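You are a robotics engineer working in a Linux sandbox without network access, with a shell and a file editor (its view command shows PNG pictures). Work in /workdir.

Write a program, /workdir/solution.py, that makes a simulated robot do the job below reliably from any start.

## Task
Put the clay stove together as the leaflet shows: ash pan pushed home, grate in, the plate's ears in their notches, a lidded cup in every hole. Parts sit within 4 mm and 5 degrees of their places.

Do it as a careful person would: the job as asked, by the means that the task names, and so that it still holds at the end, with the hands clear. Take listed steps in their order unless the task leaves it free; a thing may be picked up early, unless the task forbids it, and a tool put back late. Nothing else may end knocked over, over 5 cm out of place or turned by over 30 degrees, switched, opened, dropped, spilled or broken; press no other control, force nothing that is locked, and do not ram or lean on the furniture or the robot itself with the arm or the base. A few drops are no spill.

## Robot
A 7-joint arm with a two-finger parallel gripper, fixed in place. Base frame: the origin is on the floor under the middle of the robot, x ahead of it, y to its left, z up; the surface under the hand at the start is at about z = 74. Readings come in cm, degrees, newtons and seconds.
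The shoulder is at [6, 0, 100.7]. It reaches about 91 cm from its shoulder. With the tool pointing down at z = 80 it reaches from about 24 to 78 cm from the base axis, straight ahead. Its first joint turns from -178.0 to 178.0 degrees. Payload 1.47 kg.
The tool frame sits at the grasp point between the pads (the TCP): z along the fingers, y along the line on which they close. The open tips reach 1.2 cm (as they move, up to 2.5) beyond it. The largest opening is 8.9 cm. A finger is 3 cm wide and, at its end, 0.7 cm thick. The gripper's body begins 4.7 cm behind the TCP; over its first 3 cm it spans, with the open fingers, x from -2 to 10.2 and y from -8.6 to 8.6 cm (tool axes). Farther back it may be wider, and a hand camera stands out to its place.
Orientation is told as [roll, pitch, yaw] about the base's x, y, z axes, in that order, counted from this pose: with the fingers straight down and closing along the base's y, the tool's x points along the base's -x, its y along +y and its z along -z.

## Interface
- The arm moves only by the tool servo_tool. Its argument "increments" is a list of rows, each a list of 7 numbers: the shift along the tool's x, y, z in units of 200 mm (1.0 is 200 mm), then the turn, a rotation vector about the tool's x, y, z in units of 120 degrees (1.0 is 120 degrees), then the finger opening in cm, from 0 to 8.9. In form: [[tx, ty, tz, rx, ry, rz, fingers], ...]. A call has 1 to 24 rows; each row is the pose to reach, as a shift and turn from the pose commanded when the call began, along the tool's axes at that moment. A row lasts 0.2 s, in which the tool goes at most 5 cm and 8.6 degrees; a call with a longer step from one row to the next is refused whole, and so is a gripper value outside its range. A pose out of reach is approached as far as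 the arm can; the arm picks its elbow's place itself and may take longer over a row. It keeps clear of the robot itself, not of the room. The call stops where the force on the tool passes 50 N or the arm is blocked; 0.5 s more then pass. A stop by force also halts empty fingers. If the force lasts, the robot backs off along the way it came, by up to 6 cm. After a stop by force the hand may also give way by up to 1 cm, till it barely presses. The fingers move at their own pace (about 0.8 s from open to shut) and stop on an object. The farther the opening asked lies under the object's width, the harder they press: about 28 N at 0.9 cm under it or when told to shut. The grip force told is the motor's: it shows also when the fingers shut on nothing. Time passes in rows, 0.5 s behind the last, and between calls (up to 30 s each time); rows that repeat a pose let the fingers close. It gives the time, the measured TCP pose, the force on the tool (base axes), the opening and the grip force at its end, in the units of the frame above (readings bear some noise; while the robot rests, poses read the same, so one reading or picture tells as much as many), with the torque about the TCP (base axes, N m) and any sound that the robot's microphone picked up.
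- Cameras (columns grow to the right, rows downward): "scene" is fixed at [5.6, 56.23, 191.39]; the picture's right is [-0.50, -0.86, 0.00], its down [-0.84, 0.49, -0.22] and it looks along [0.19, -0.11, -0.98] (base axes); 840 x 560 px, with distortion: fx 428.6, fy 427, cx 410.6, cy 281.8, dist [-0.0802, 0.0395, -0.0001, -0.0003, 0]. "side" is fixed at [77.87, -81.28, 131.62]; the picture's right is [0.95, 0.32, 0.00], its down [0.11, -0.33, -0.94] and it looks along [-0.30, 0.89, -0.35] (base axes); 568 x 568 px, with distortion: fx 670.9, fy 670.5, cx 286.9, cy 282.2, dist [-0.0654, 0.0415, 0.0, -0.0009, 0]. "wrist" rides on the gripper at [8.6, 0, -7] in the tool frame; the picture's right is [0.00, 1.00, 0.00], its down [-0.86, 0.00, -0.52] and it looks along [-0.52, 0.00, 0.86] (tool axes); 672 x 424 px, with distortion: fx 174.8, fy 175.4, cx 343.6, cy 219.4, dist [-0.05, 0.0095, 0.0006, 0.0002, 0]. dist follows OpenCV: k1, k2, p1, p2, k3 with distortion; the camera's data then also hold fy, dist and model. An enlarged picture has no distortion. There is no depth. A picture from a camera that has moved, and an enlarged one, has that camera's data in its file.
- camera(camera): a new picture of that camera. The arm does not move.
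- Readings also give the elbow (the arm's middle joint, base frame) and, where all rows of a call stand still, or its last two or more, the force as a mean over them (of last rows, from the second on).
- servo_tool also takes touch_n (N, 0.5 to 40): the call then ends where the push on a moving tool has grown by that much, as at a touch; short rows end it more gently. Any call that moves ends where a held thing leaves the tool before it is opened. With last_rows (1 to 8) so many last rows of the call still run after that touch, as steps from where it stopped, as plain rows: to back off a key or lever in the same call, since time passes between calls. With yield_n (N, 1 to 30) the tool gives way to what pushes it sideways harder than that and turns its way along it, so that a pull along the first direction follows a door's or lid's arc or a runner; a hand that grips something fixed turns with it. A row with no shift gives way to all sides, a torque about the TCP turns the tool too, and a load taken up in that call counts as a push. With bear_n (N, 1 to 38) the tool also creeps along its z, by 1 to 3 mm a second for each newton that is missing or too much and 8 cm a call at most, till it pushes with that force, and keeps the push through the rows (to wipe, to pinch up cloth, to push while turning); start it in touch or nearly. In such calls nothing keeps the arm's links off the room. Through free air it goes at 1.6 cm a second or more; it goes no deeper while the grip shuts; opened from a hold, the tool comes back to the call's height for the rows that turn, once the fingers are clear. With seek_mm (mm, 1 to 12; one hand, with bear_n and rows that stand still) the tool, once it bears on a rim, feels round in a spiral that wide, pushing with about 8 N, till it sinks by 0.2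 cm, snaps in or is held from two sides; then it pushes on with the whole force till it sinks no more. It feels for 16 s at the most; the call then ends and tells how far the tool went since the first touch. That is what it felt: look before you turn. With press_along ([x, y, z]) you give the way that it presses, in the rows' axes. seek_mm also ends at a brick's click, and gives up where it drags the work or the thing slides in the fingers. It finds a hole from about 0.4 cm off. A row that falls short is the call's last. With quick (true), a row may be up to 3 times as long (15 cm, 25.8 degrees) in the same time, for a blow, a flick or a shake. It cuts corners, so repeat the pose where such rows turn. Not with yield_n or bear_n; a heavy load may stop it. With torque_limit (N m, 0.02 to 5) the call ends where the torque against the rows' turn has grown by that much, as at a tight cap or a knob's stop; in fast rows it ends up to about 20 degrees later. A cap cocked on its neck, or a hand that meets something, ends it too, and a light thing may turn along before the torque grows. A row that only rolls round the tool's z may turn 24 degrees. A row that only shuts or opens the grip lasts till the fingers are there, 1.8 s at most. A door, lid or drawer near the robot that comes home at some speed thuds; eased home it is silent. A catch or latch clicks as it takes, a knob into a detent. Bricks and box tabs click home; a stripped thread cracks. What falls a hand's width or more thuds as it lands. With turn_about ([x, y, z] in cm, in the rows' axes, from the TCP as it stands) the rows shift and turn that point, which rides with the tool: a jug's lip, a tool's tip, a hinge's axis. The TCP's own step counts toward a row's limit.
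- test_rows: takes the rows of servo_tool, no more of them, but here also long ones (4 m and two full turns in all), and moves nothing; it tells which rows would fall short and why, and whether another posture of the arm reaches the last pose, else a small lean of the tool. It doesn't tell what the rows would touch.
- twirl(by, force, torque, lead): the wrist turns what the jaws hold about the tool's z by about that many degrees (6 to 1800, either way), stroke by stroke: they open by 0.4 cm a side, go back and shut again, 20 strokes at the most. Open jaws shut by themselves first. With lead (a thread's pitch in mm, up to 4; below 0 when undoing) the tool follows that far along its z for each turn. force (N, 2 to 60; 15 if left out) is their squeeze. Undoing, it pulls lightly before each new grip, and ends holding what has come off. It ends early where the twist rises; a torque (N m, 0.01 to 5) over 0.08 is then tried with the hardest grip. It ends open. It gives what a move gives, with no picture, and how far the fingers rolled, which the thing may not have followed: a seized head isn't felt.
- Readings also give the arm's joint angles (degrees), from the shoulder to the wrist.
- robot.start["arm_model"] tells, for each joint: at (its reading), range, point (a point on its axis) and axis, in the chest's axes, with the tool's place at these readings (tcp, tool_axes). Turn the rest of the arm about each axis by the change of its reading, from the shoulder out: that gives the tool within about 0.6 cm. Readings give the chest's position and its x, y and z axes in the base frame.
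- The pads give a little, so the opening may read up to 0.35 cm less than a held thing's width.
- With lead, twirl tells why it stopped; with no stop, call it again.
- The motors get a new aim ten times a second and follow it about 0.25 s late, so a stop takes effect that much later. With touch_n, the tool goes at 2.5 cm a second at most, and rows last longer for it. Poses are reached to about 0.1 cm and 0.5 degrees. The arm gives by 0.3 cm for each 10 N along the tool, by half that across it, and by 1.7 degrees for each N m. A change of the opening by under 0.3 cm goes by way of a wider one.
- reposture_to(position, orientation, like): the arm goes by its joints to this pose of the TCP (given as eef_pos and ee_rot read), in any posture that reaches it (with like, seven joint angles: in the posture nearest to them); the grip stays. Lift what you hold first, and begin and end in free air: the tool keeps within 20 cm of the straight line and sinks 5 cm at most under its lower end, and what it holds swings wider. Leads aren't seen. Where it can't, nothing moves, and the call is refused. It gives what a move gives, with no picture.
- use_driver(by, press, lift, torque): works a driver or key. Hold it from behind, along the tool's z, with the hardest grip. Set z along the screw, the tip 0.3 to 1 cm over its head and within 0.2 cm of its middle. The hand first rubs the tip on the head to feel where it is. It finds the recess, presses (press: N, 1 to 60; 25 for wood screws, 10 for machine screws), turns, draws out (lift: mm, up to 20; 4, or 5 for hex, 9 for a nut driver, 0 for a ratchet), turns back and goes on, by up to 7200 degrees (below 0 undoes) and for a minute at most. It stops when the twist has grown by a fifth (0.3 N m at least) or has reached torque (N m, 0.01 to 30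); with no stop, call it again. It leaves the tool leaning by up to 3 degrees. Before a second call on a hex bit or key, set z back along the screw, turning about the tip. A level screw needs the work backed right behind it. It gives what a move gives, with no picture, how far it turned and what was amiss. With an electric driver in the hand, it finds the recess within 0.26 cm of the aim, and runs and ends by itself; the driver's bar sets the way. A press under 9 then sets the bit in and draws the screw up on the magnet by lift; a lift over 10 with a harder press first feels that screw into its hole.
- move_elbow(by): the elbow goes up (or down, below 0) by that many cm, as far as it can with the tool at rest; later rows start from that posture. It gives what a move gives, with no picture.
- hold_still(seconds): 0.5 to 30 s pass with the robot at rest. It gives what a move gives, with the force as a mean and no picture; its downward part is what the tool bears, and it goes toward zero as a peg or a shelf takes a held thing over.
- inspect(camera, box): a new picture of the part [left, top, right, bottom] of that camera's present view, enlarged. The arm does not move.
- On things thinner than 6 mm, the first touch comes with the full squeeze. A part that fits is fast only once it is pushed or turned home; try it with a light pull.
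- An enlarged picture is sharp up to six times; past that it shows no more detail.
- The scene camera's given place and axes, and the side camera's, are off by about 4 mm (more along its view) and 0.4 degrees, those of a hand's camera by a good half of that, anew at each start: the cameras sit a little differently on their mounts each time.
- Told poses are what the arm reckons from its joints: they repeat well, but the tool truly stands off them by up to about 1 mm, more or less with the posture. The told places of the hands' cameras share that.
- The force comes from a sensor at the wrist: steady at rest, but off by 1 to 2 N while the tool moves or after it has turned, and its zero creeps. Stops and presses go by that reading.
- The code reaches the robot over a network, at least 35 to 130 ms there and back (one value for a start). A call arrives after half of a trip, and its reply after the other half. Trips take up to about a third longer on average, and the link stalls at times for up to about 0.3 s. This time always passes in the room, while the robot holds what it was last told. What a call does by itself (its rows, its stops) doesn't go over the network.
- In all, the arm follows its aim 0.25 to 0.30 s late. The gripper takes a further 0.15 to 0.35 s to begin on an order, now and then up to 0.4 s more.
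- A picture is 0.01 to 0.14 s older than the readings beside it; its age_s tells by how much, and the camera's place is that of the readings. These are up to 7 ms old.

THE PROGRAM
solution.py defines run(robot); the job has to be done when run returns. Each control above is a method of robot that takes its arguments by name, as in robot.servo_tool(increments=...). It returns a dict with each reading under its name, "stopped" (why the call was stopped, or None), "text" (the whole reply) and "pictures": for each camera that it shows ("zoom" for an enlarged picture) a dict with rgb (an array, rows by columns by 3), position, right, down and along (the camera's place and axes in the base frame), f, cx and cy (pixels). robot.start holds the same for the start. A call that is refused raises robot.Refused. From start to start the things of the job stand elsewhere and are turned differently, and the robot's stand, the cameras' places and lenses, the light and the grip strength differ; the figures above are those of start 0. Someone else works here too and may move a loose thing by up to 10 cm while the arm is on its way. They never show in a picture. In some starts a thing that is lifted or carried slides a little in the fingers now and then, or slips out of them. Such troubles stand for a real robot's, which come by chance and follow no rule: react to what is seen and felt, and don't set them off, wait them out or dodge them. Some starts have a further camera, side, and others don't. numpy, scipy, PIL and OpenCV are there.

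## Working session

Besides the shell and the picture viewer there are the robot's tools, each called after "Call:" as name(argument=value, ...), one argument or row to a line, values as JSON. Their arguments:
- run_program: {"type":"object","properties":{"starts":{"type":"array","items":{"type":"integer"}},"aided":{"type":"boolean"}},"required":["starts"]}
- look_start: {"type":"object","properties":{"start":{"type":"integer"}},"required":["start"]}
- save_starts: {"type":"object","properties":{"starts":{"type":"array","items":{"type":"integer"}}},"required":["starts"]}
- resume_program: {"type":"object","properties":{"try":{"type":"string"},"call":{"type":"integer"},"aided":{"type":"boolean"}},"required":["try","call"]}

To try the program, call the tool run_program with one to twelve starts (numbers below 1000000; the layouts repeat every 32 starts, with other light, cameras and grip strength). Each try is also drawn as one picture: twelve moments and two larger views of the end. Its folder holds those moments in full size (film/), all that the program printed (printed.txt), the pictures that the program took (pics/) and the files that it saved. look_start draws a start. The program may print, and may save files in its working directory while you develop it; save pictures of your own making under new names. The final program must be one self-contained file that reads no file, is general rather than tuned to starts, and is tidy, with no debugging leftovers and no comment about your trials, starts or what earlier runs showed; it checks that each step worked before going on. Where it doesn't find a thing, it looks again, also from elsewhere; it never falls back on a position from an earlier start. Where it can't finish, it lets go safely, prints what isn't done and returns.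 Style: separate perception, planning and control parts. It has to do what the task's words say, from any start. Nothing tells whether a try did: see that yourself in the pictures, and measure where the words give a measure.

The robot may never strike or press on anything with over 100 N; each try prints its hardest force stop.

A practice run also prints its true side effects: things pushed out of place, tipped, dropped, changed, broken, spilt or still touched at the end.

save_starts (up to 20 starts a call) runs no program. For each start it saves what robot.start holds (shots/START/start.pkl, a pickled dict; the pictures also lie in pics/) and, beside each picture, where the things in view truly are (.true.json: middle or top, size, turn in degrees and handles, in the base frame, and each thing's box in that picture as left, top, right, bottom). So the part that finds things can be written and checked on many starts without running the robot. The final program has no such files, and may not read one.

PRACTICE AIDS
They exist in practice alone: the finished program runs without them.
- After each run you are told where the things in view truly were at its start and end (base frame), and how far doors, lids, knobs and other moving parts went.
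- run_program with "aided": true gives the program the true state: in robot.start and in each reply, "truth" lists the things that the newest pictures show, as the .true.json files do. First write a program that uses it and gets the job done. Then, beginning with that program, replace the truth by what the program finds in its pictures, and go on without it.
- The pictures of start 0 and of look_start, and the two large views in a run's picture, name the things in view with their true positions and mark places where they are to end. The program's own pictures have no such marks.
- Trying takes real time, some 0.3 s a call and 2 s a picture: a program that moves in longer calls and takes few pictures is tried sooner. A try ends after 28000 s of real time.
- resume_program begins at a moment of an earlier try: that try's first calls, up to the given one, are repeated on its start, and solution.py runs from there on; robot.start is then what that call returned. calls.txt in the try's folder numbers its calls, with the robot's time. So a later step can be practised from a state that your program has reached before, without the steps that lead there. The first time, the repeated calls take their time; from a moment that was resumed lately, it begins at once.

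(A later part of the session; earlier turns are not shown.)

```bash
cd /workdir && grep -E '^\[(14[89]|15[0-4]|8[5-9]|90|18[89]|19[01]) ' runs/013_start20/log.txt | grep -v '>' | sed 's/  */ /g' | cut -c1-130; grep -E 'servo (1[0-9]|2[0-9]) +\[|move_' runs/013_start20/log.txt | sed 's/  */ /g; s/F \[[^]]*\]//' | cut -c1-118 | sed -n '10,36p'; grep -E '^\[13[6-9] ' runs/013_start20/log.txt | cut -c1-250;  python3 dev/lib.py 013 48 76 149 155 193 187
```

```text
[85 173] . servo 17 [61.88, 20.0, 91.09] [0.0, -9.8, 164.9] F [0.0, -0.2, -0.4] w 5.4 q [160, -49, -120, 76, -34, 83, 53] 
[85 173] held [ 0.12 0. -2.59] yaw 166.0 tilt 0 [87.3, 89.7]
[86 173] measure pic 86 cup [61.94 20.08 87.41] yaw 74.2 tilt 0.7 share 0.93 moved [ 0.06 -0.06 0.05] err [0.04 0.08 0.11] dyaw 0.
[87 174] . servo 3 [61.81, 20.06, 91.13] [-0.5, -9.5, 165.0] F [-0.2, 0.1, -0.4] w 5.4 q [160, -48, -120, 78, -34, 82, 53] 
[87 174] held [ 0.09 0.04 -2.53] yaw 166.0 tilt 1 [87.3, 89.8]
[88 176] . servo 7 4 [61.8, 20.07, 88.79] [-0.4, -9.6, 165.0] F [0.4, 0.3, -0.2] w 5.4 q [159, -50, -121, 80, -35, 80, 54] 
[88 176] held [ 0.1 0.03 -2.59] yaw 166.0 tilt 1 [85.0, 87.5]
[89 179] . servo 12 4 [61.85, 20.08, 87.69] [-0.4, -9.6, 165.0] F [0.2, 0.1, 0.6] w 5.4 q [159, -51, -121, 80, -36, 79, 54] STOP s
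[89 179] held [ 0.05 0.02 -2.59] yaw 166.0 tilt 0 [83.9, 86.3]
[90 181] . servo 1 [61.84, 20.1, 87.69] [-0.4, -9.6, 165.0] F [-0.2, 0.0, 0.0] w 6.8 q [159, -51, -121, 80, -36, 79, 54] 
[148 276] . servo 18 [51.52, 14.26, 90.86] [-0.4, 0.0, -165.4] F [0.1, 0.0, -0.4] w 5.32 q [135, -12, -115, 121, -12, 55, 12] 
[148 276] held [-0.02 0.04 -2.36] yaw -55.0 tilt 0 [87.3, 89.8]
[149 276] measure pic 149 cup [51.51 14.33 87.37] yaw 29.9 tilt 0.5 share 0.89 moved [ 0.01 -0.05 0.04] err [0.01 0.03 0.07] dyaw 
[150 277] . servo 3 [51.68, 14.21, 90.97] [-0.6, 0.4, -165.5] F [0.0, -0.4, 0.1] w 5.32 q [134, -12, -115, 121, -12, 54, 12] 
[150 277] held [ 0.02 0.09 -2.27] yaw -55.0 tilt 1 [87.4, 89.9]
[150 277] miss [ 0.04 0.08 -0.12] [0.33 0.1 0.15]
[151 279] . servo 7 4 [51.63, 14.29, 88.55] [-0.7, 0.4, -165.5] F [0.2, -0.3, -0.4] w 5.32 q [136, -15, -117, 122, -16, 52, 15] 
[151 279] held [-0.03 0.01 -2.35] yaw -55.0 tilt 1 [85.0, 87.5]
[152 282] . servo 12 4 [51.64, 14.24, 87.69] [-0.6, 0.4, -165.4] F [0.0, -0.5, 0.4] w 5.32 q [137, -16, -117, 123, -18, 50, 16] ST
[152 282] held [-0.04 0.06 -2.29] yaw -55.0 tilt 1 [84.1, 86.6]
[153 283] . servo 1 [51.64, 14.25, 87.69] [-0.6, 0.4, -165.4] F [-0.1, -0.1, -0.1] w 6.84 q [137, -16, -117, 123, -18, 50, 16] 
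[153 283] CHANGED e cup [51.7, 14.3, 85.3] yaw -55.0 tilt 4 z [83.8, 86.7]
[154 285] . servo 5 [51.56, 14.3, 92.61] [-0.7, 0.5, -165.4] F [0.0, 0.2, 0.0] w 6.84 q [130, -10, -110, 120, -10, 57, 10] 
[188 340] . servo 3 [61.87, 20.04, 93.45] [0.0, -0.1, 179.6] F [-0.3, 0.2, -0.6] w 1.48 q [55, 34, -47, 87, 26, 70, 5] 
[188 340] held [-0.07 0.06 -2.75] yaw 0.0 tilt 0 [89.0, 92.4]
[189 342] . servo 7 4 [61.91, 19.94, 91.16] [0.0, -0.1, 179.6] F [0.0, -0.2, -0.1] w 1.48 q [56, 36, -48, 90, 28, 68, 3] 
[189 342] held [-0.01 0.06 -2.76] yaw 0.0 tilt 0 [86.7, 90.1]
[189 342] miss [0.04 0.16 0.02] [-0.02 0.08 0.05]
[190 345] . servo 12 4 [61.92, 20.08, 90.12] [0.0, -0.1, 179.6] F [0.2, 0.1, 0.5] w 1.48 q [56, 36, -47, 90, 28, 66, 3] STOP stopp
[190 345] held [-0.02 0.02 -2.72] yaw 0.0 tilt 0 [85.7, 89.1]
[191 346] . servo 1 [61.92, 20.08, 90.11] [0.0, -0.1, 179.6] F [-0.1, 0.1, -0.1] w 3.36 q [56, 36, -47, 90, 28, 66, 3] 
[23 53] . servo 22 [41.29, 55.69, 81.76] [-0.4, -5.0, 100.1]  w 6.2 q [57, 43, 0, 81, 4, 52, 134] STOP stopped in row 
[33 70] . servo 22 [39.95, 39.32, 81.8] [0.0, -4.7, -152.1]  w 7.4 q [32, 24, 18, 111, -7, 50, 26] 
[34 75] . servo 22 [32.14, 20.15, 88.17] [0.3, -5.0, -0.3]  w 7.4 q [27, -24, 12, 156, 3, 43, -143] 
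[49 111] . servo 22 [42.61, 37.64, 85.49] [-0.1, 0.1, -134.7]  w 4.52 q [33, 18, 14, 113, -6, 49, 4] 
[55 121] . servo 15 [55.03, 20.11, 86.89] [0.1, 0.0, -165.0]  w 1.76 q [19, 18, 4, 111, -2, 51, 8] 
[63 135] . servo 15 [64.61, 56.07, 91.63] [0.0, 38.1, -126.9]  w 5.0 q [32, 52, 16, 66, -9, 26, -8] 
[69 146] . servo 18 [54.27, 20.45, 91.27] [-0.1, 38.1, 149.9]  w 2.2 q [104, 19, -75, 129, -31, 31, 88] 
[77 161] . servo 17 [45.12, 3.56, 82.38] [0.2, 0.0, 60.3]  w 6.76 q [108, 1, -103, 144, 2, 37, 124] 
[85 173] . servo 17 [61.88, 20.0, 91.09] [0.0, -9.8, 164.9]  w 5.4 q [160, -49, -120, 76, -34, 83, 53] 
[93 185] . servo 10 [64.78, 2.47, 82.26] [0.0, -0.1, 165.2]  w 6.8 q [139, -48, -123, 95, -45, 62, 44] 
[99 193] . move_ 0 [65.51, 2.97, 77.47] [-0.2, 0.0, 150.4]  w 5.32 q [162, -41, -155, 96, -22, 48, 46] {'out of reach,
[100 198] . servo 22 [58.39, 25.96, 90.85] [0.2, 0.3, -90.3]  w 5.2 q [158, -44, -114, 92, -42, 72, -38] 
[108 209] . move_ 0 [58.37, 26.16, 92.36] [0.1, 0.2, -90.3]  w 6.76 q [173, -30, -138, 92, -21, 66, -50] {'out of reac
[109 212] . servo 15 [57.25, -4.44, 82.29] [-0.2, 0.2, -164.7]  w 6.76 q [141, -24, -144, 117, -19, 45, -7] 
[115 221] . servo 14 [58.38, 14.26, 90.9] [0.0, 0.2, -105.3]  w 5.24 q [150, -26, -127, 104, -23, 61, -44] 
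[123 235] . servo 20 [33.75, -12.15, 82.21] [-0.3, 0.2, 135.3]  w 6.76 q [124, 20, -145, 161, 20, 37, 7] 
[129 246] . servo 21 [51.64, 26.05, 90.97] [-0.1, 0.0, 164.7]  w 5.36 q [156, -25, -120, 109, -25, 61, 62] 
[137 259] . servo 16 [33.75, -4.36, 82.17] [-0.3, 0.1, 165.0]  w 6.76 q [133, 28, -137, 164, 30, 41, -16] 
[142 266] . servo 14 [62.9, -18.64, 82.3] [-0.3, -0.1, 165.0]  w 6.76 q [131, -41, -141, 93, -29, 57, 14] 
[148 276] . servo 18 [51.52, 14.26, 90.86] [-0.4, 0.0, -165.4]  w 5.32 q [135, -12, -115, 121, -12, 55, 12] 
[156 290] . servo 18 [47.22, -27.49, 82.34] [-0.3, 0.3, 165.4]  w 6.84 q [105, -22, -137, 121, -21, 44, -4] 
[162 298] . servo 22 [52.54, -14.32, 83.08] [-0.1, 0.1, -166.2]  w 4.24 q [113, -23, -128, 122, -25, 46, -13] STOP sto
[172 316] . servo 22 [48.32, 20.07, 90.87] [-0.1, 0.2, -90.5]  w 5.28 q [128, -20, -98, 122, -23, 57, -47] 
[180 329] . servo 17 [34.72, 9.93, 83.27] [0.0, 0.1, 164.8]  w 3.4 q [63, -26, -48, 159, -29, 42, 56] 
[186 339] . servo 16 [61.84, 19.97, 93.42] [0.0, -0.1, 179.6]  w 1.48 q [56, 34, -47, 88, 26, 70, 4] 
[194 352] . servo 14 [45.54, -4.47, 83.23] [0.0, 0.0, 179.5]  w 3.36 q [59, -1, -66, 142, -2, 38, -4] 
[200 362] . servo 18 [58.47, 26.05, 93.4] [-0.3, 0.1, -150.5]  w 1.48 q [64, 32, -49, 90, 26, 69, -19] 
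[136 255]   measure pic 136 cup [51.76 26.05 83.97] yaw -90.4 tilt 0.4 share 1.00 moved [0.1  0.04 0.11] err [0.05 0.05 0.07] dyaw 0.0 true tilt 0
[136 255]  > seat cup
[136 255]   > loose cup
[136 255]   > pick cup[33.65 -4.37 74.  ]
[137 259]    . servo 16  [33.75, -4.36, 82.17] [-0.3, 0.1, 165.0] F [0.1, -0.1, 0.2] w 6.76 q [133, 28, -137, 164, 30, 41, -16]   
[137 259]       miss [ 0.09 -0.03  0.22] [ 0.3  0.1 -0. ]
[138 259]    > notice
[138 259]    world pic 138 cup(47.2,-27.5) cup(62.8,-18.7) lid(34.7,9.7) lid(34.9,-25.3) lid(46.2,-4.8) lid(50.0,-14.3) lid(58.5,-27.5) lid(33.3,-3.4)
[138 259]    SETBACK the cup is no longer where it was
[138 259]  > recover
[139 261]   . servo 1  [33.75, -4.36, 82.17] [-0.3, 0.1, 165.0] F [0.2, -0.1, 0.1] w 8.88 q [133, 28, -137, 164, 30, 41, -16]   
```

View /workdir/view/m.jpg

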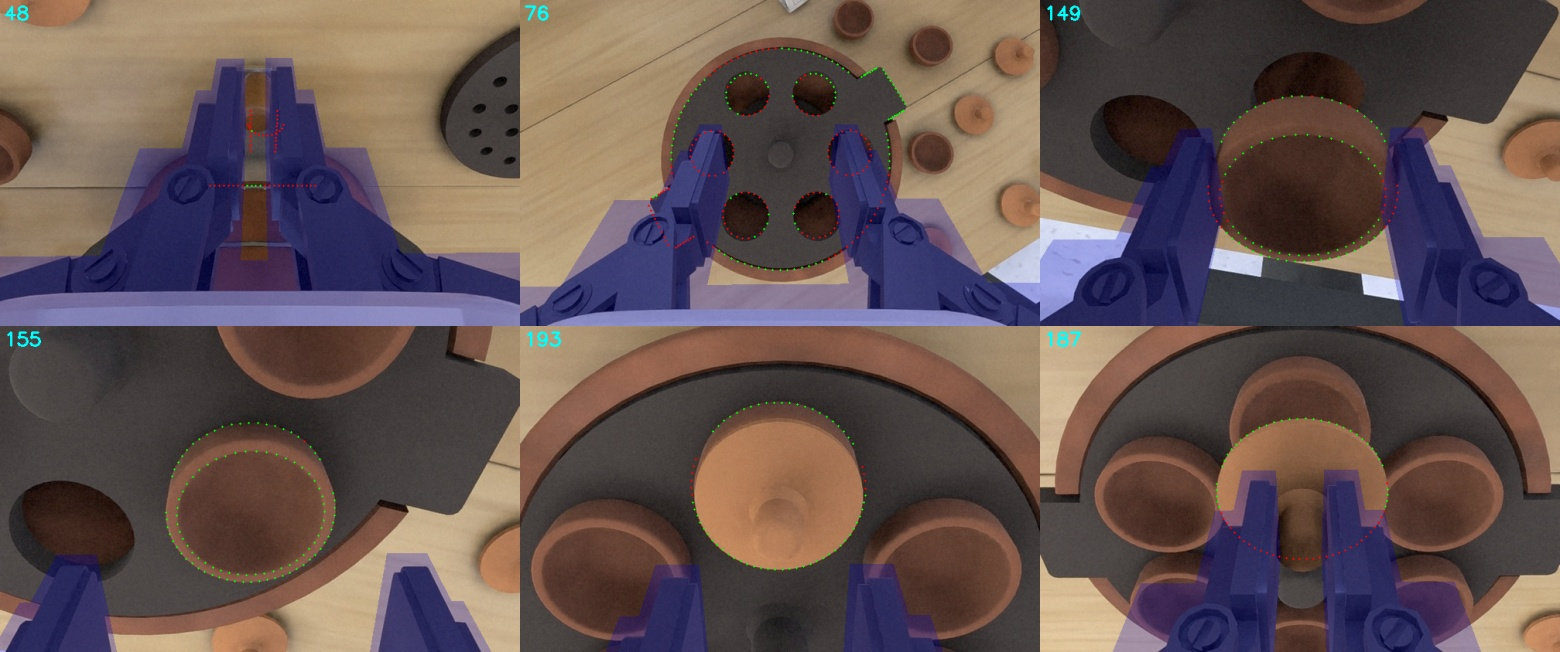

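```bash
cd /workdir; ls; wc -l src/* dev/*; cat src/a_model.py
```

```text
dev
pics
runs
shots
solution.py
src
start0
view
   315 src/a_model.py
   382 src/b_perception.py
   181 src/c_planning.py
    93 src/d_control.py
   252 src/e_job.py
    54 dev/P.pkl
    56 dev/base.py
     5 dev/build.sh
    28 dev/col.py
     0 dev/fix20.pkl
    21 dev/layouts.py
    13 dev/leaf.pkl
    32 dev/lib.py
   102 dev/meas.py
    17 dev/meas2.py
     8 dev/meas3.py
    13 dev/montage.py
    11 dev/rectall.py
    47 dev/t_dims.py
    43 dev/t_edges.py
    34 dev/t_plan.py
    19 dev/t_survey.py
   102 dev/wrap.py
  1828 total
"""Puts the clay stove together: ash pan, grate, mould plate, six cups, six lids.

Lengths are in cm and angles in degrees; poses are 4 x 4 matrices in the base frame.
The file has five parts: shapes, perception, planning, control and the job itself.
"""
from dataclasses import dataclass, field
from functools import lru_cache, partial
from itertools import product

import cv2
import numpy as np
from scipy import ndimage
from scipy.optimize import least_squares
from scipy.spatial.transform import Rotation, Slerp

# ======================================================================================
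# Shapes: poses, the hand and the parts
# ======================================================================================

TABLE_Z = 74.0
SHOULDER = np.array([6.0, 0.0, 100.7])
FINGERS_DOWN = np.diag([-1.0, 1.0, -1.0])
inverse = np.linalg.inv


class Setback(Exception):
    """A step did not work out and has to be taken up again."""


def frame(position=(0, 0, 0), turn=(0, 0, 0)):
    """The pose with this position and this rotation vector."""
    pose = np.eye(4)
    pose[:3, :3] = cv2.Rodrigues(np.radians(np.array(turn, float)))[0]
    pose[:3, 3] = position
    return pose


def upright(x, y, z, yaw=0.0):
    return frame((x, y, z), (0, 0, yaw))


def raised(pose, height):
    return frame((0, 0, height)) @ pose


def moved(pose, points):
    return np.asarray(points, float) @ pose[:3, :3].T + pose[:3, 3]


def unit(vectors):
    return vectors / np.linalg.norm(vectors, axis=-1, keepdims=True)


def bearing(vector):
    return np.degrees(np.arctan2(vector[1], vector[0]))


def wrapped(angle, period=360.0):
    return (angle + period / 2) % period - period / 2


def yaw_of(pose):
    return bearing(pose[:2, 0])


def tilt_of(pose):
    return np.degrees(np.arccos(np.clip(pose[2, 2], -1, 1)))


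def apart(pose, other):
    """The level distance between two poses."""
    return np.linalg.norm(pose[:2, 3] - other[:2, 3])


def ring(radius, z, count=16, centre=(0, 0), span=(0, 360)):
    angles = np.radians(span[0] + (span[1] - span[0]) * (np.arange(count) + 0.5) / count)
    return np.c_[centre[0] + radius * np.cos(angles), centre[1] + radius * np.sin(angles),
                 np.full(count, float(z))]


def lattice(xs, ys, zs):
    return np.stack(np.meshgrid(xs, ys, zs, indexing="ij"), -1).reshape(-1, 3).astype(float)


# ---- The hand ----

WIDEST = 8.9


def hand_pose(position, heading, lean=0.0, roll=0.0):
    """The tool with its camera toward `heading`; a lean above 0 lifts the camera's side."""
    pose = frame(position)
    pose[:3, :3] = Rotation.from_euler(
        "ZYX", [heading + 180, lean, roll], degrees=True).as_matrix() @ FINGERS_DOWN
    return pose


def hand_angles(pose):
    """The heading, lean and roll of a tool pose."""
    return Rotation.from_matrix(pose[:3, :3] @ FINGERS_DOWN).as_euler("ZYX", degrees=True) - [180, 0, 0]


def tip_depth(opening):
    """How far the finger tips reach beyond the TCP: they swing on links 5.5 cm long."""
    return np.sqrt(5.5 ** 2 - (opening / 2 - 0.9) ** 2) - 3.0


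def finger_boxes(opening):
    """The fingers and their links as (x, y, z) ranges in the tool frame."""
    pad, tip = opening / 2, tip_depth(opening)
    finger = [((-1.55, 1.55), (pad, pad + 0.75), (tip - 5.6, tip)),
              ((-0.9, 0.9), (pad + 0.7, pad + 1.4), (tip - 5.6, tip - 0.9)),
              ((-1.7, 1.7), (pad + 0.3, pad + 2.2), (-4.7, tip - 4.0)),
              ((-0.8, 0.8), (3.0, 5.4 + 0.36 * opening), (-8.5, tip - 6.0))]
    return finger + [(x, (-y[1], -y[0]), z) for x, y, z in finger]


PALM_BOX = ((-2.8, 2.8), (-5.3, 5.3), (-8.2, -4.6))
UPPER_HAND_BOXES = [((-3.8, 3.8), (-5.3, 5.3), (-24.0, -8.2)),
                    ((-5.9, -3.0), (-2.3, 2.3), (-12.4, -8.2)),
                    ((3.0, 8.0), (-0.6, 0.6), (-13.0, -8.5)),
                    ((7.3, 10.9), (-1.4, 1.4), (-10.0, -6.3))]


def box_points(box, spacing, margin=0.0):
    return lattice(*(np.linspace(low - margin, high + margin, int((high - low) / spacing) + 2)
                     for low, high in box))


@lru_cache
def hand_points(opening):
    """Points that fill the hand, in the tool frame."""
    return np.vstack([box_points(box, 1.6) for box in finger_boxes(opening)]
                     + [box_points(box, 3.5) for box in [PALM_BOX] + UPPER_HAND_BOXES])


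# ---- Edges that pictures show ----

# Two ways in which redness, yellowness and brightness may rise from outside an edge to inside.
CLAY_EDGE = ((1.0, 0.0, 0.0), (1.0, 0.0, 0.0))
LID_EDGE = ((0.8, 0.5, 0.0), (0.0, 0.5, 0.2))
IRON_EDGE = ((-0.5, -0.5, -0.1), (0.0, 0.0, -0.3))
STEEL_EDGE = ((-0.7, -0.7, 0.0), (-0.4, -0.4, 0.2))
LIT_EDGE = ((0.5, 0.0, 0.7), (0.5, 0.0, 0.7))

# An edge is part of the outline on the side near the camera, on the far side, or always.
NEAR, FAR, ALWAYS = 1, -1, 0
EDGE = np.dtype([("point", float, 3), ("tangent", float, 3), ("side", int), ("cue", float, (2, 3))])


def edge(points, side, cue):
    """An edge through these points; seen from above, the part lies to its left."""
    samples = np.zeros(len(points), EDGE)
    samples["point"], samples["side"], samples["cue"] = points, side, cue
    samples["tangent"] = unit(np.gradient(points, axis=0, edge_order=2))
    return samples


def wall(points, bottom, top, cue):
    """The two edges of an upright wall that stands on these points."""
    return np.r_[edge(points + [0, 0, bottom], NEAR, cue), edge(points + [0, 0, top], FAR, cue)]


def line(start, end, z=0.0, count=12):
    return np.linspace((*start, z), (*end, z), count)


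def twice(edges):
    """These edges and their copy half a turn round."""
    copy = edges.copy()
    copy["point"] *= [-1, -1, 1]
    copy["tangent"] *= [-1, -1, 1]
    return np.r_[edges, copy]


# ---- The parts; each has its origin under its middle ----

HIDDEN, WOOD, CLAY, BLACK, GREY = 0, 1, 2, 4, 8
ANY = WOOD | CLAY | BLACK | GREY


@dataclass(frozen=True)
class Grip:
    point: tuple      # the lowest point between the pads, in the part's frame
    width: float      # the part's width there
    opening: float    # the opening with which the fingers come and go


@dataclass(eq=False)
class Kind:
    name: str
    colours: list              # (points, the materials that a picture shows there)
    count: int = 1
    period: float = 0.0        # the turn after which it looks the same; 0 if it is round
    columns: list = field(default_factory=list)   # (x, y, radius, height): they enclose it
    edges: np.ndarray = None
    grip: Grip = None

    @property
    def radius(self):
        return max(np.hypot(x, y) + radius for x, y, radius, _ in self.columns)

    @property
    def hull(self):
        return np.vstack([ring(radius, z, int(8 + 2 * radius), (x, y))
                          for x, y, radius, height in self.columns for z in (0, height)])


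@dataclass(eq=False)
class Part:
    kind: Kind
    pose: np.ndarray
    seated: bool = False


# The stove's door faces along its -y; its notches lie on its x axis.
STOVE_RADIUS, STOVE_HEIGHT = 11.9, 10.6
SILL_Z, GRATE_Z, PLATE_Z = 0.6, 5.0, 9.75
CHAMBER_BACK = 4.2
RIM_EDGES = twice(np.r_[edge(ring(11.87, 10.47, 60, span=(16, 164)), ALWAYS, CLAY_EDGE),
                        edge(ring(11.85, PLATE_Z, 8, span=(-9, 9)), ALWAYS, CLAY_EDGE)])
NOTCH_EDGES = twice(np.r_[edge(line((10.5, 2.8), (11.35, 2.8), 10.55, 8), ALWAYS, LIT_EDGE),
                          edge(line((11.35, -2.8), (10.5, -2.8), 10.55, 8), ALWAYS, LIT_EDGE)])
CHAMBER_EDGES = np.r_[edge(line((-3.87, -2.5), (-3.87, 2.8), 3.38, 24), ALWAYS, CLAY_EDGE),
                      edge(line((-3.0, 4.18), (3.0, 4.18), 3.38, 24), ALWAYS, CLAY_EDGE),
                      edge(line((3.87, 2.8), (3.87, -2.5), 3.38, 24), ALWAYS, CLAY_EDGE)]
CHAMBER_COLOURS = [(np.r_[lattice([-3.5, 3.5], range(-3, 4), [3.4]), lattice(range(-3, 4), [3.8], [3.4])],
                    ANY - CLAY),
                   (lattice(np.linspace(-2, 2, 9), [-4.5, -4.8], [3.4]), ANY - CLAY),
                   (np.r_[lattice([-4.3, 4.3], range(-3, 4), [3.4]), lattice(range(-3, 4), [4.6], [3.4])],
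                    CLAY)]
STOVE = Kind("stove",
             colours=[(np.r_[ring(11.2, 10.4, 32), ring(8.0, 7.5)], CLAY),
                      (ring(12.7, 10.4, 32), ANY - CLAY), (ring(1.5, 3.4, 8), ANY - CLAY)],
             columns=[(0, 0, 9.0, GRATE_Z)] + [(x, y, 2.2, z) for x, y, z in ring(9.8, STOVE_HEIGHT, 24)],
             edges=np.r_[RIM_EDGES, NOTCH_EDGES, CHAMBER_EDGES])

# The pan's tray lies toward its +y, its knob toward its -y.
PAN_NOSE, PAN_KNOB = 9.7, -8.7
PAN_PUSH = Grip((0, PAN_KNOB - 2.3, 0.7), 1.0, 1.0)    # the fingers' edges cradle the knob from behind
PAN = Kind("ash pan", period=360,
           colours=[(lattice([0, -2, 2], [3.5, -0.5, 1.5, 5.5, 7.5], [1.0]), GREY),
                    (np.r_[lattice([-3, 3], range(-2, 10, 2), [1.2]),
                           lattice([-1.5, 0, 1.5], [-2, 9], [1.2])], GREY | BLACK),
                    (np.r_[lattice([-4.8, 4.8], range(-2, 10, 2), [1.2]),
                           lattice([-3, -2, 2, 3], [-4, 10.8], [1.2])], WOOD | CLAY),
                    (lattice([-0.3, 0.3], [-4.5, -5.5, -6.5], [0.3]), ANY - WOOD),
                    (ring(0.4, 2.0, 6, (0, PAN_KNOB)), CLAY)],
           columns=([(x, y, 2.3, 2.2) for x in (-1.8, 1.8) for y in (-0.8, 2.1, 4.9, 7.8)]
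                    + [(0, -5, 2.0, 0.3), (0, PAN_KNOB, 1.2, 3.2)]),
           edges=np.r_[edge(line((3.7, -2.2), (3.7, 9.2), 2.15, 30), ALWAYS, STEEL_EDGE),
                       edge(line((3.2, 9.7), (-3.2, 9.7), 2.15, 24), ALWAYS, STEEL_EDGE),
                       edge(line((-3.7, 9.2), (-3.7, -2.2), 2.15, 30), ALWAYS, STEEL_EDGE),
                       edge(line((-3.2, -2.7), (3.2, -2.7), 2.15, 24), ALWAYS, STEEL_EDGE),
                       edge(line((0.8, -7.0), (0.8, -3.5), 0.23), ALWAYS, STEEL_EDGE),
                       edge(line((-0.8, -3.5), (-0.8, -7.0), 0.23), ALWAYS, STEEL_EDGE),
                       edge(ring(0.9, 2.9, 24, (0, PAN_KNOB)), FAR, CLAY_EDGE)],
           grip=Grip((0, -0.1, 0.4), 7.4, WIDEST))

GRATE = Kind("grate",
             colours=[(np.r_[ring(2.2, 1.0, 8), ring(5.7, 0.7, 24)], BLACK),
                      (ring(7.2, 0.5, 24), ANY - BLACK)],
             columns=[(0, 0, 6.3, 1.0), (0, 0, 1.2, 3.4)],
             edges=wall(ring(6.3, 0, 90), 0.05, 0.97, IRON_EDGE), grip=Grip((0, 0, 1.45), 1.8, 4.5))

# The plate's ears lie on its x axis.
PLATE_THICKNESS = 1.12
HOLES = ring(6.8, 0, 6)[:, :2]
EAR_EDGES = twice(np.r_[wall(line((10.8, -2.5), (12.6, -2.5), count=8), 0, 1.1, IRON_EDGE),
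                        wall(line((13.11, -2.0), (13.11, 2.0), count=10), 0, 1.1, IRON_EDGE),
                        wall(line((12.6, 2.5), (10.8, 2.5), count=8), 0, 1.1, IRON_EDGE)])
PLATE = Kind("mould plate", period=180,
             colours=[(np.r_[ring(2.5, 1.1, 6), ring(9.8, 0.8, 18), ring(6.8, 1.1, 6, span=(30, 390))], BLACK),
                      (np.vstack([ring(1.2, 0.6, 4, hole) for hole in HOLES]), ANY - BLACK),
                      (lattice([-12.4, -11.4, 11.4, 12.4], [-1.8, 1.8], [0.8]), BLACK),
                      (np.r_[ring(11.5, 0.6, 10, span=(15, 165)), ring(11.5, 0.6, 10, span=(195, 345))],
                       ANY - BLACK)],
             columns=[(0, 0, 10.5, 1.1), (0, 0, 1.3, 4.4), (11, 0, 3.3, 1.1), (-11, 0, 3.3, 1.1)],
             edges=np.concatenate(
                 [twice(wall(ring(10.5, 0, 40, span=(18, 162)), 0, PLATE_THICKNESS, IRON_EDGE)), EAR_EDGES]
                 + [wall(ring(2.24, 0, 24, hole, (360, 0)), 0, PLATE_THICKNESS, IRON_EDGE) for hole in HOLES]),
             grip=Grip((0, 0, 1.7), 2.2, 5.0))

CUP_FOOT, CUP_HEIGHT = 1.0, 2.4
CUP = Kind("cup", count=6,
           colours=[(np.r_[ring(0.8, 1.7, 4), ring(2.2, 1.7)], CLAY), (ring(3.6, 1.7), ANY - CLAY)],
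           columns=[(0, 0, 2.7, CUP_HEIGHT)],
           edges=np.r_[wall(ring(2.68, 0, 60), 1.03, 2.36, CLAY_EDGE),
                       edge(ring(2.34, 2.39, 48, span=(360, 0)), ALWAYS, LIT_EDGE)],
           grip=Grip((0, 0, 1.3), 5.4, 6.8))

LID_FLANGE = 0.7
CUP_Z = PLATE_Z + PLATE_THICKNESS - CUP_FOOT
LID_Z = CUP_Z + CUP_HEIGHT - LID_FLANGE
LID = Kind("lid", count=6,
           colours=[(np.r_[ring(1.3, 1.2, 6), ring(2.1, 0.9)], CLAY), (ring(3.4, 0.9), ANY - CLAY)],
           columns=[(0, 0, 2.65, 1.5), (0, 0, 1.0, 3.4)],
           edges=wall(ring(2.64, 0, 72), 0.65, 0.97, LID_EDGE), grip=Grip((0, 0, 1.9), 1.5, 3.4))


def on_leaflet(across, up):
    """Points of the leaflet's face, which leans back toward its +y."""
    return moved(frame(turn=(55, 0, 0)), lattice(across, up, [0]))


LEAFLET_CORNERS = on_leaflet([-21, 21], [0, 29.7])
LEAFLET = Kind("leaflet", period=360,
               colours=[(np.r_[on_leaflet([0, -20.2, -10.1, 10.1, 20.2], [1.5, 6, 11, 16, 21]),
                               on_leaflet([-15, -5, 5, 15], [0.7])], GREY),
                        (on_leaflet([-16.5, -13.5, -6.5, -3.5, 3.5, 6.5, 13.5, 16.5], [5, 17]), ANY - GREY),
                        (lattice(range(-20, 21, 5), [-1.0], [0]), WOOD),
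                        (on_leaflet([-22.3, 22.3], [1, 4, 7]), WOOD)])

LOOSE_KINDS = (PAN, GRATE, PLATE, CUP, LID)
```

```bash
cd /workdir; cat src/b_perception.py
```

```text
# ======================================================================================
# Perception
# ======================================================================================


class Lens:
    """A camera's place and optics; `fix` corrects the place that the robot tells."""

    def __init__(self, picture, fix):
        self.told = frame(picture["position"])
        self.told[:3, :3] = np.stack([picture[axis] for axis in ("right", "down", "along")], 1)
        self.pose = self.told @ fix
        self.focal = np.array([picture["f"], picture.get("fy", picture["f"])])
        self.centre = np.array([picture["cx"], picture["cy"]])
        self.distortion = picture.get("dist", np.zeros(5))
        self.size = np.array(picture["rgb"].shape[1::-1])

    def pixels(self, points):
        """Where points given in the camera's own frame lie in the picture."""
        k1, k2, p1, p2, k3 = self.distortion
        depth = np.maximum(points[..., 2], 0.01)
        x, y = points[..., 0] / depth, points[..., 1] / depth
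        r2 = x * x + y * y
        gain = 1 + r2 * (k1 + r2 * (k2 + r2 * k3))
        bent = np.stack([x * gain + 2 * p1 * x * y + p2 * (r2 + 2 * x * x),
                         y * gain + p1 * (r2 + 2 * y * y) + 2 * p2 * x * y], -1)
        bent /= np.maximum(1, np.abs(bent).max(-1, keepdims=True) / 10)
        return bent * self.focal + self.centre

    def project(self, points):
        return self.pixels(moved(inverse(self.pose), points))


def hues(rgb):
    """The redness, yellowness and brightness of colours."""
    return np.log(np.maximum(rgb, 1)) @ np.float32([[1, 0, 0], [-1, 1, 1], [0, -1, 0]])


class View(Lens):
    """A picture, and which of its pixels nothing known hides."""

    def __init__(self, picture, fix):
        super().__init__(picture, fix)
        self.image = cv2.GaussianBlur(np.asarray(picture["rgb"], np.float32), (0, 0), 0.8) + 8
        self.colour = hues(self.image)
        self.clear = np.ones(self.size[::-1], np.uint8)
        self.tool = None
        self._materials = None

    def hide(self, points):
        """Leaves out what lies behind the convex body that these points span."""
        cv2.fillConvexPoly(self.clear, cv2.convexHull(self.project(points).round().astype(np.int32)), 0)

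    def read(self, image, pixels):
        """An image's values at these pixels; 0 outside it."""
        index = pixels.round().astype(int)
        inside = ((index >= 0) & (index < self.size)).all(-1)
        index[~inside] = 0
        values = image[index[..., 1], index[..., 0]]
        values[~inside] = 0
        return values

    def materials(self, points):
        """The material that shows at each point, judged against the colour of the table's wood."""
        if self._materials is None:
            red, yellow, _ = cv2.split(self.colour)
            woody = (red > 0.04) & (red < 0.34) & (yellow > 0.18) & (yellow > red - 0.04) & (self.clear > 0)
            wood = np.median(self.colour[woody] if woody.any() else self.colour.reshape(-1, 3), axis=0)
            red, yellow, bright = cv2.split(self.colour - wood)
            self._materials = np.select(
                [red > 0.13, (bright < -0.5) & (yellow < -0.1), red + yellow < -0.27],
                [CLAY, BLACK, GREY], WOOD).astype(np.uint8)
        return self.read(self._materials * self.clear, self.project(points))


# ---- Finding things by their colours ----


def colour_match(view, colours, places):
    """How well a view agrees with a thing at each place (x, y, z, yaw), from 0 to 1."""
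    yaws = np.radians(places[:, 3:])
    cos, sin = np.cos(yaws), np.sin(yaws)
    total = np.zeros(len(places))
    for points, wanted in colours:
        x, y, z = points.T
        seen = view.materials(places[:, None, :3]
                              + np.stack([cos * x - sin * y, sin * x + cos * y, z + 0 * cos], -1))
        total += ((seen & wanted) > 0).sum(1) / np.maximum((seen > 0).sum(1), 0.6 * len(points))
    return total / len(colours)


def best_place(view, kind, place, step):
    """Refines a place: the middle of the places around it that match best."""
    for scale in (1.0, 0.4):
        shifts = np.linspace(-step, step, 7) * scale
        turns = np.linspace(-9, 9, 7) * scale if kind.period else [0]
        places = place + np.insert(lattice(shifts, shifts, turns), 2, 0, axis=1)
        scores = colour_match(view, kind.colours, places)
        place = places[scores > scores.max() - 0.01].mean(0)
    return place, scores.max()


def spot(view, kind, centre, reach, z=TABLE_Z, least=0.84):
    """The poses, best first, at which a view shows things of a kind within reach of a point."""
    step = 0.8 if kind.count > 1 else 1.5
    shifts = np.arange(-reach, reach + step, step)
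    points = lattice(centre[0] + shifts, centre[1] + shifts, [z])
    sight = view.pose[:3, 3] - points
    points = points[(sight[:, 2] > 0.52 * np.linalg.norm(sight, axis=1))]
    nearest, wanted = min(((point, wanted) for group, wanted in kind.colours for point in group),
                          key=lambda sample: np.hypot(*sample[0][:2]))
    around = view.materials(points[:, None] + ring(np.hypot(*nearest[:2]), nearest[2], 6))
    points = points[(around & wanted).any(1)]
    if kind is LEAFLET:
        points = points[(view.materials(points[:, None] + ring(1.5, 0, 6)) == WOOD).any(1)]
    if not len(points):
        return []
    batches = [np.c_[points, np.full(len(points), yaw)] for yaw in np.arange(0, kind.period or 1, 10)]
    places = np.vstack(batches)
    scores = np.concatenate([colour_match(view, kind.colours, batch) for batch in batches])
    found = []
    for _ in range(3 * kind.count + 3):
        if scores.max() < least - 0.2:
            break
        seed = places[scores.argmax()]
        scores[np.linalg.norm(places[:, :2] - seed[:2], axis=1) < 3.5] = 0
        found.append(best_place(view, kind, seed, step))
    poses = []
    for place, score in sorted(found, key=lambda find: -find[1]):
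        if score >= least and all(apart(upright(*place), pose) > 4 for pose in poses):
            poses.append(upright(*place))
    if kind in (CUP, LID):
        poses = [pose for pose in poses if is_lid_coloured(view, pose) == (kind is LID)]
    return poses[:kind.count]


def is_lid_coloured(view, pose):
    """Lids are of a paler and yellower clay than cups."""
    inside, outside = (np.median(view.read(view.colour, view.project(moved(pose, points))), axis=0)
                       for points in (ring(1.5, 1.5, 24), ring(3.9, 1.0, 24)))
    return (inside - outside) @ [0, 1, 0.4] > -0.16


def wood_around(view, pose):
    """Points of the bare wooden surface on which a thing stands."""
    shifts = np.arange(-110.0, 111.0)
    points = lattice(pose[0, 3] + shifts, pose[1, 3] + shifts, [TABLE_Z])
    wood = (view.materials(points) == WOOD).reshape(len(shifts), -1)
    patches = ndimage.label(ndimage.binary_opening(wood, np.ones((3, 3))))[0].ravel()
    near = patches[(patches > 0) & (np.linalg.norm(points - pose[:3, 3], axis=1) < 24)]
    return points[np.isin(patches, near)]


# ---- Measuring poses by their edges ----


def fall_along(profiles):
    return ndimage.correlate1d(profiles, [0.25, 0.4, 0.35, 0, -0.35, -0.4, -0.25], axis=1)


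def steepest_near(profiles, peaks):
    """For each profile of colours: where the change that shows at its peak is steepest."""
    rows = np.arange(len(peaks))
    fall = fall_along(profiles)[rows[:, None], peaks[:, None] + np.arange(-5, 6)]
    slope = np.einsum("nsc,nc->ns", fall, fall[:, 5])
    best = 1 + slope[:, 1:-1].argmax(1)
    before, top, after = (slope[rows, best + k] for k in (-1, 0, 1))
    return peaks + best - 5 + np.clip(0.5 * (before - after) / (before - 2 * top + after - 1e-6), -0.5, 0.5)


def find_edges(view, edges, pose, reach):
    """Seeks the edges of a part at `pose`, in the camera's frame, up to `reach` to either side.

    Gives the points whose edge was found, the normals of the planes through the camera in which
    these edges lie, and the number of points that ought to be in sight.
    """
    points, tangents = moved(pose, edges["point"]), edges["tangent"] @ pose[:3, :3].T
    outward = np.cross(tangents, pose[:3, 2])
    facing = -(outward * unit(points)).sum(1)
    across = unit(np.cross(tangents, points))
    across *= np.sign((across * outward).sum(1))[:, None]
    ends = points[:, None] + across[:, None] * np.array([-0.1, 0, 0.1])[:, None]
    shown = (((edges["side"] == ALWAYS) | (edges["side"] * facing > 0.03))
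             & view.read(view.clear, view.pixels(ends)).all(1))
    if not shown.any():
        return np.zeros((0, 3)), np.zeros((0, 3)), 0
    edges, points, tangents, across = edges[shown], points[shown], tangents[shown], across[shown]

    step = np.maximum(reach / 12, 0.7 * points[:, 2] / view.focal[0])
    offsets = step[:, None] * np.arange(-20, 21)
    profile, clear = 0, True
    for along in (-0.08, -0.04, 0, 0.04, 0.08):
        pixels = view.pixels((points + along * tangents)[:, None] + offsets[..., None] * across[:, None])
        profile = profile + cv2.remap(view.image, pixels.astype(np.float32), None, cv2.INTER_LINEAR) / 5
        clear = clear & (view.read(view.clear, pixels) > 0)
    strength = np.einsum("nsc,nkc->nsk", fall_along(hues(profile)), edges["cue"]).max(2)
    is_peak = ((strength >= ndimage.maximum_filter1d(strength, 3, axis=1)) & (strength > 0.06)
               & ndimage.minimum_filter1d(clear, 7, axis=1) & (np.abs(offsets) <= reach + 1.5 * step[:, None]))
    rows = np.flatnonzero(is_peak.any(1))
    peaks = np.where(is_peak, strength / (1 + 0.5 * (offsets / reach) ** 2), 0)[rows].argmax(1)
    offset = offsets[rows, 0] + step[rows] * steepest_near(profile[rows], peaks)
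    seen = points[rows] + offset[:, None] * across[rows]
    return edges["point"][rows], unit(np.cross(seen, tangents[rows])), len(edges)


def fit_edges(views, edges, poses_for, spread, reach):
    """Finds the numbers for which the edges, at `poses_for(numbers)`, agree best with the views.

    `poses_for` gives a pose in each camera's frame; `spread` is the likely size of each number.
    Gives the numbers and the share of the edge points in sight that agree with them.
    """
    spread = np.array(spread, float)
    scaled = np.zeros(len(spread))

    def misses(values):
        return np.concatenate([(moved(pose, points) * normals).sum(1)
                               for pose, (points, normals, _) in zip(poses_for(values * spread), found)])

    def residuals(values):
        miss = misses(values)
        return np.r_[miss / np.sqrt(1 + (3 * miss / reach) ** 2) / 0.06, values]

    for reach in np.geomspace(reach, 0.12, 4):
        found = [find_edges(view, edges, pose, reach) for view, pose in zip(views, poses_for(scaled * spread))]
        scaled = least_squares(residuals, scaled, method="lm", xtol=1e-4, ftol=1e-4).x
    in_sight = max(sum(count for _, _, count in found), 20)
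    return scaled * spread, (np.abs(misses(scaled)) < 0.07).sum() / in_sight


STANDING = (1.0, 1.0, 0.01, 0.05, 0.05, 5.0)
UNSETTLED = (0.5, 0.5, 0.3, 4.0, 4.0, 3.0)


def measure(view, edges, guess, spread=STANDING, reach=0.5, pivot=None):
    """The pose of a part near `guess`, and the share of its edges that bear it out.

    `spread` is the likely shift and turn in the axes of `pivot`, or else of the part.
    """
    pivot = guess if pivot is None else pivot
    before, after = inverse(view.pose) @ pivot, inverse(pivot) @ guess
    change, share = fit_edges([view], edges, lambda v: [before @ frame(v[:3], v[3:]) @ after], spread, reach)
    return pivot @ frame(change[:3], change[3:]) @ after, share


def measure_empty_stove(view, guess):
    """The stove's pose in a view from above; its dark ash chamber tells where the door is."""
    centre = measure(view, RIM_EDGES, guess, reach=1.0)[0][:3, 3]
    places = np.array([[*centre, yaw] for yaw in range(0, 360, 2)])
    scores = ndimage.uniform_filter1d(colour_match(view, CHAMBER_COLOURS, places), 9, mode="wrap")
    return measure(view, STOVE.edges, upright(*places[scores.argmax()]))


def calibrate(views, stove):
    """From several wrist views of the stove: the camera's correction, the stove's pose, the agreement."""
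    def poses_for(v):
        return [inverse(view.told @ frame(v[:3], v[3:6])) @ stove @ upright(v[6], v[7], 0, v[8])
                for view in views]

    v, share = fit_edges(views, STOVE.edges, poses_for, [0.15, 0.15, 0.25, 0.25, 0.25, 0.25, 1, 1, 3], 0.7)
    return frame(v[:3], v[3:6]), stove @ upright(v[6], v[7], 0, v[8]), share


def measure_held(view, kind, hold):
    """The pose of a held part in the tool's frame; between the pads it can slide and swing."""
    pads = view.tool @ frame((0, 0, tip_depth(kind.grip.width) - 0.7))
    spread = (0.3, 0.05, 0.3, 0.5, 4.0, 0.5 if kind is PAN else 3.0)
    pose, share = measure(view, kind.edges, view.tool @ hold, spread, 0.5, pads)
    return inverse(view.tool) @ pose, share


class Eyes:
    """Takes pictures with the scene camera and the wrist camera."""

    def __init__(self, robot, arm):
        self.robot, self.arm = robot, arm
        self.scene_fix, self.wrist_fix = np.eye(4), np.eye(4)
        self.wrist_lens = Lens(self._picture("wrist"), self.wrist_fix)
        self.scene_lens = Lens(self._picture("scene"), self.scene_fix)
        self.scene_position = self.scene_lens.told[:3, 3]
        self.mount = inverse(arm.pose) @ self.wrist_lens.told

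    def correct(self, wrist_fix, scene_offset):
        """Takes the wrist camera's true mounting, and how far off the scene camera sees things."""
        self.wrist_fix = wrist_fix
        self.scene_fix[:3, 3] += scene_offset @ self.scene_lens.told[:3, :3]

    def _picture(self, camera):
        return self.robot.camera(camera=camera)["pictures"][camera]

    def _without_hand(self, picture):
        view = View(picture, self.wrist_fix)
        view.tool = view.told @ inverse(self.mount)
        for box in finger_boxes(self.arm.opening) + [PALM_BOX]:
            view.hide(moved(view.tool, box_points(box, 3.0, margin=0.08)))
        return view

    def scene(self):
        view = View(self._picture("scene"), self.scene_fix)
        joints = [SHOULDER - [0, 0, 20], SHOULDER, self.arm.elbow, *moved(self.arm.pose, [(0, 0, -25), (2, 0, -5)])]
        for ends in zip(joints, joints[1:]):
            view.hide(np.vstack([end + ring(11, z) for end in ends for z in (-7, 7)]))
        return view

    def wrist(self):
        return self._without_hand(self._picture("wrist"))

    def close_up(self, points):
        """An enlarged wrist picture that takes in these points."""
        lens = self.wrist_lens
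        pixels = lens.pixels(moved(inverse(self.arm.pose @ self.mount), points))
        low = np.clip(pixels.min(0) - 12, 0, lens.size - 60)
        high = np.clip(pixels.max(0) + 12, low + 59, lens.size - 1)
        reply = self.robot.inspect(camera="wrist", box=[int(v) for v in (*low, *high)])
        return self._without_hand(reply["pictures"]["zoom"])


class World:
    """What is known of the table and of the things on it."""

    def __init__(self, centre):
        self.centre = centre
        self.stove = None
        self.leaflet = None
        self.table = np.zeros((0, 2), np.float32)
        self.parts = []

    def of(self, kind, seated=None):
        return [part for part in self.parts if part.kind is kind and seated in (None, part.seated)]

    def lacks(self, kinds):
        return (self.stove is None or self.leaflet is None
                or any(len(self.of(kind)) < kind.count for kind in kinds))

    def inside_table(self, points):
        """How far each point lies from the table's nearest edge; below 0 beyond it."""
        sides = unit(np.roll(self.table, -1, axis=0) - self.table)
        offsets = points[..., None, :2] - self.table
        return (sides[:, 0] * offsets[..., 1] - sides[:, 1] * offsets[..., 0]).min(-1)

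    def survey(self, view):
        """Takes in a wide view: the stove, the leaflet, the table and the loose parts."""
        if self.stove is None:
            self.stove = next(iter(spot(view, STOVE, self.centre, 95)), None)
        if self.stove is None:
            return
        if self.leaflet is None:
            self.leaflet = next(iter(spot(view, LEAFLET, self.stove[:2, 3], 60, least=0.72)), None)
        outline = np.r_[self.table, wood_around(view, self.stove)[:, :2]].astype(np.float32)
        if len(outline) > 2:
            self.table = cv2.convexHull(outline)[:, 0]
            self.notice(view, self.stove[:2, 3], 85)

    def notice(self, view, centre, reach):
        """Brings the loose parts within reach of a point up to date."""
        view.hide(moved(self.stove, np.r_[ring(12.3, STOVE_HEIGHT, 32), ring(9.2, 0, 32)]))
        if self.leaflet is not None:
            view.hide(moved(self.leaflet, on_leaflet(np.linspace(-21, 21, 9), np.linspace(0, 29.7, 7))))
        for part in [part for part in self.parts if not part.seated]:
            if (view.materials(moved(part.pose, part.kind.colours[0][0])) == WOOD).mean() > 0.6:
                self.parts.remove(part)
        for kind in LOOSE_KINDS:
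            if len(self.of(kind, seated=True)) < kind.count:
                for pose in spot(view, kind, centre, reach):
                    if self.inside_table(pose[:3, 3]) > -1:
                        self._enter(kind, pose)

    def _enter(self, kind, pose):
        known = [part for part in self.of(kind, seated=False) if kind.count == 1 or apart(part.pose, pose) < 3.5]
        if known:
            known[0].pose = pose
        else:
            self.parts = [part for part in self.parts if part.seated or apart(part.pose, pose) > 3.5]
            self.parts.append(Part(kind, pose))

    def shift(self, offset):
        """Moves all that is known by a level offset."""
        self.table = (self.table + offset[:2]).astype(np.float32)
        for pose in [self.stove, self.leaflet] + [part.pose for part in self.parts]:
            if pose is not None:
                pose[:2, 3] += offset[:2]
```

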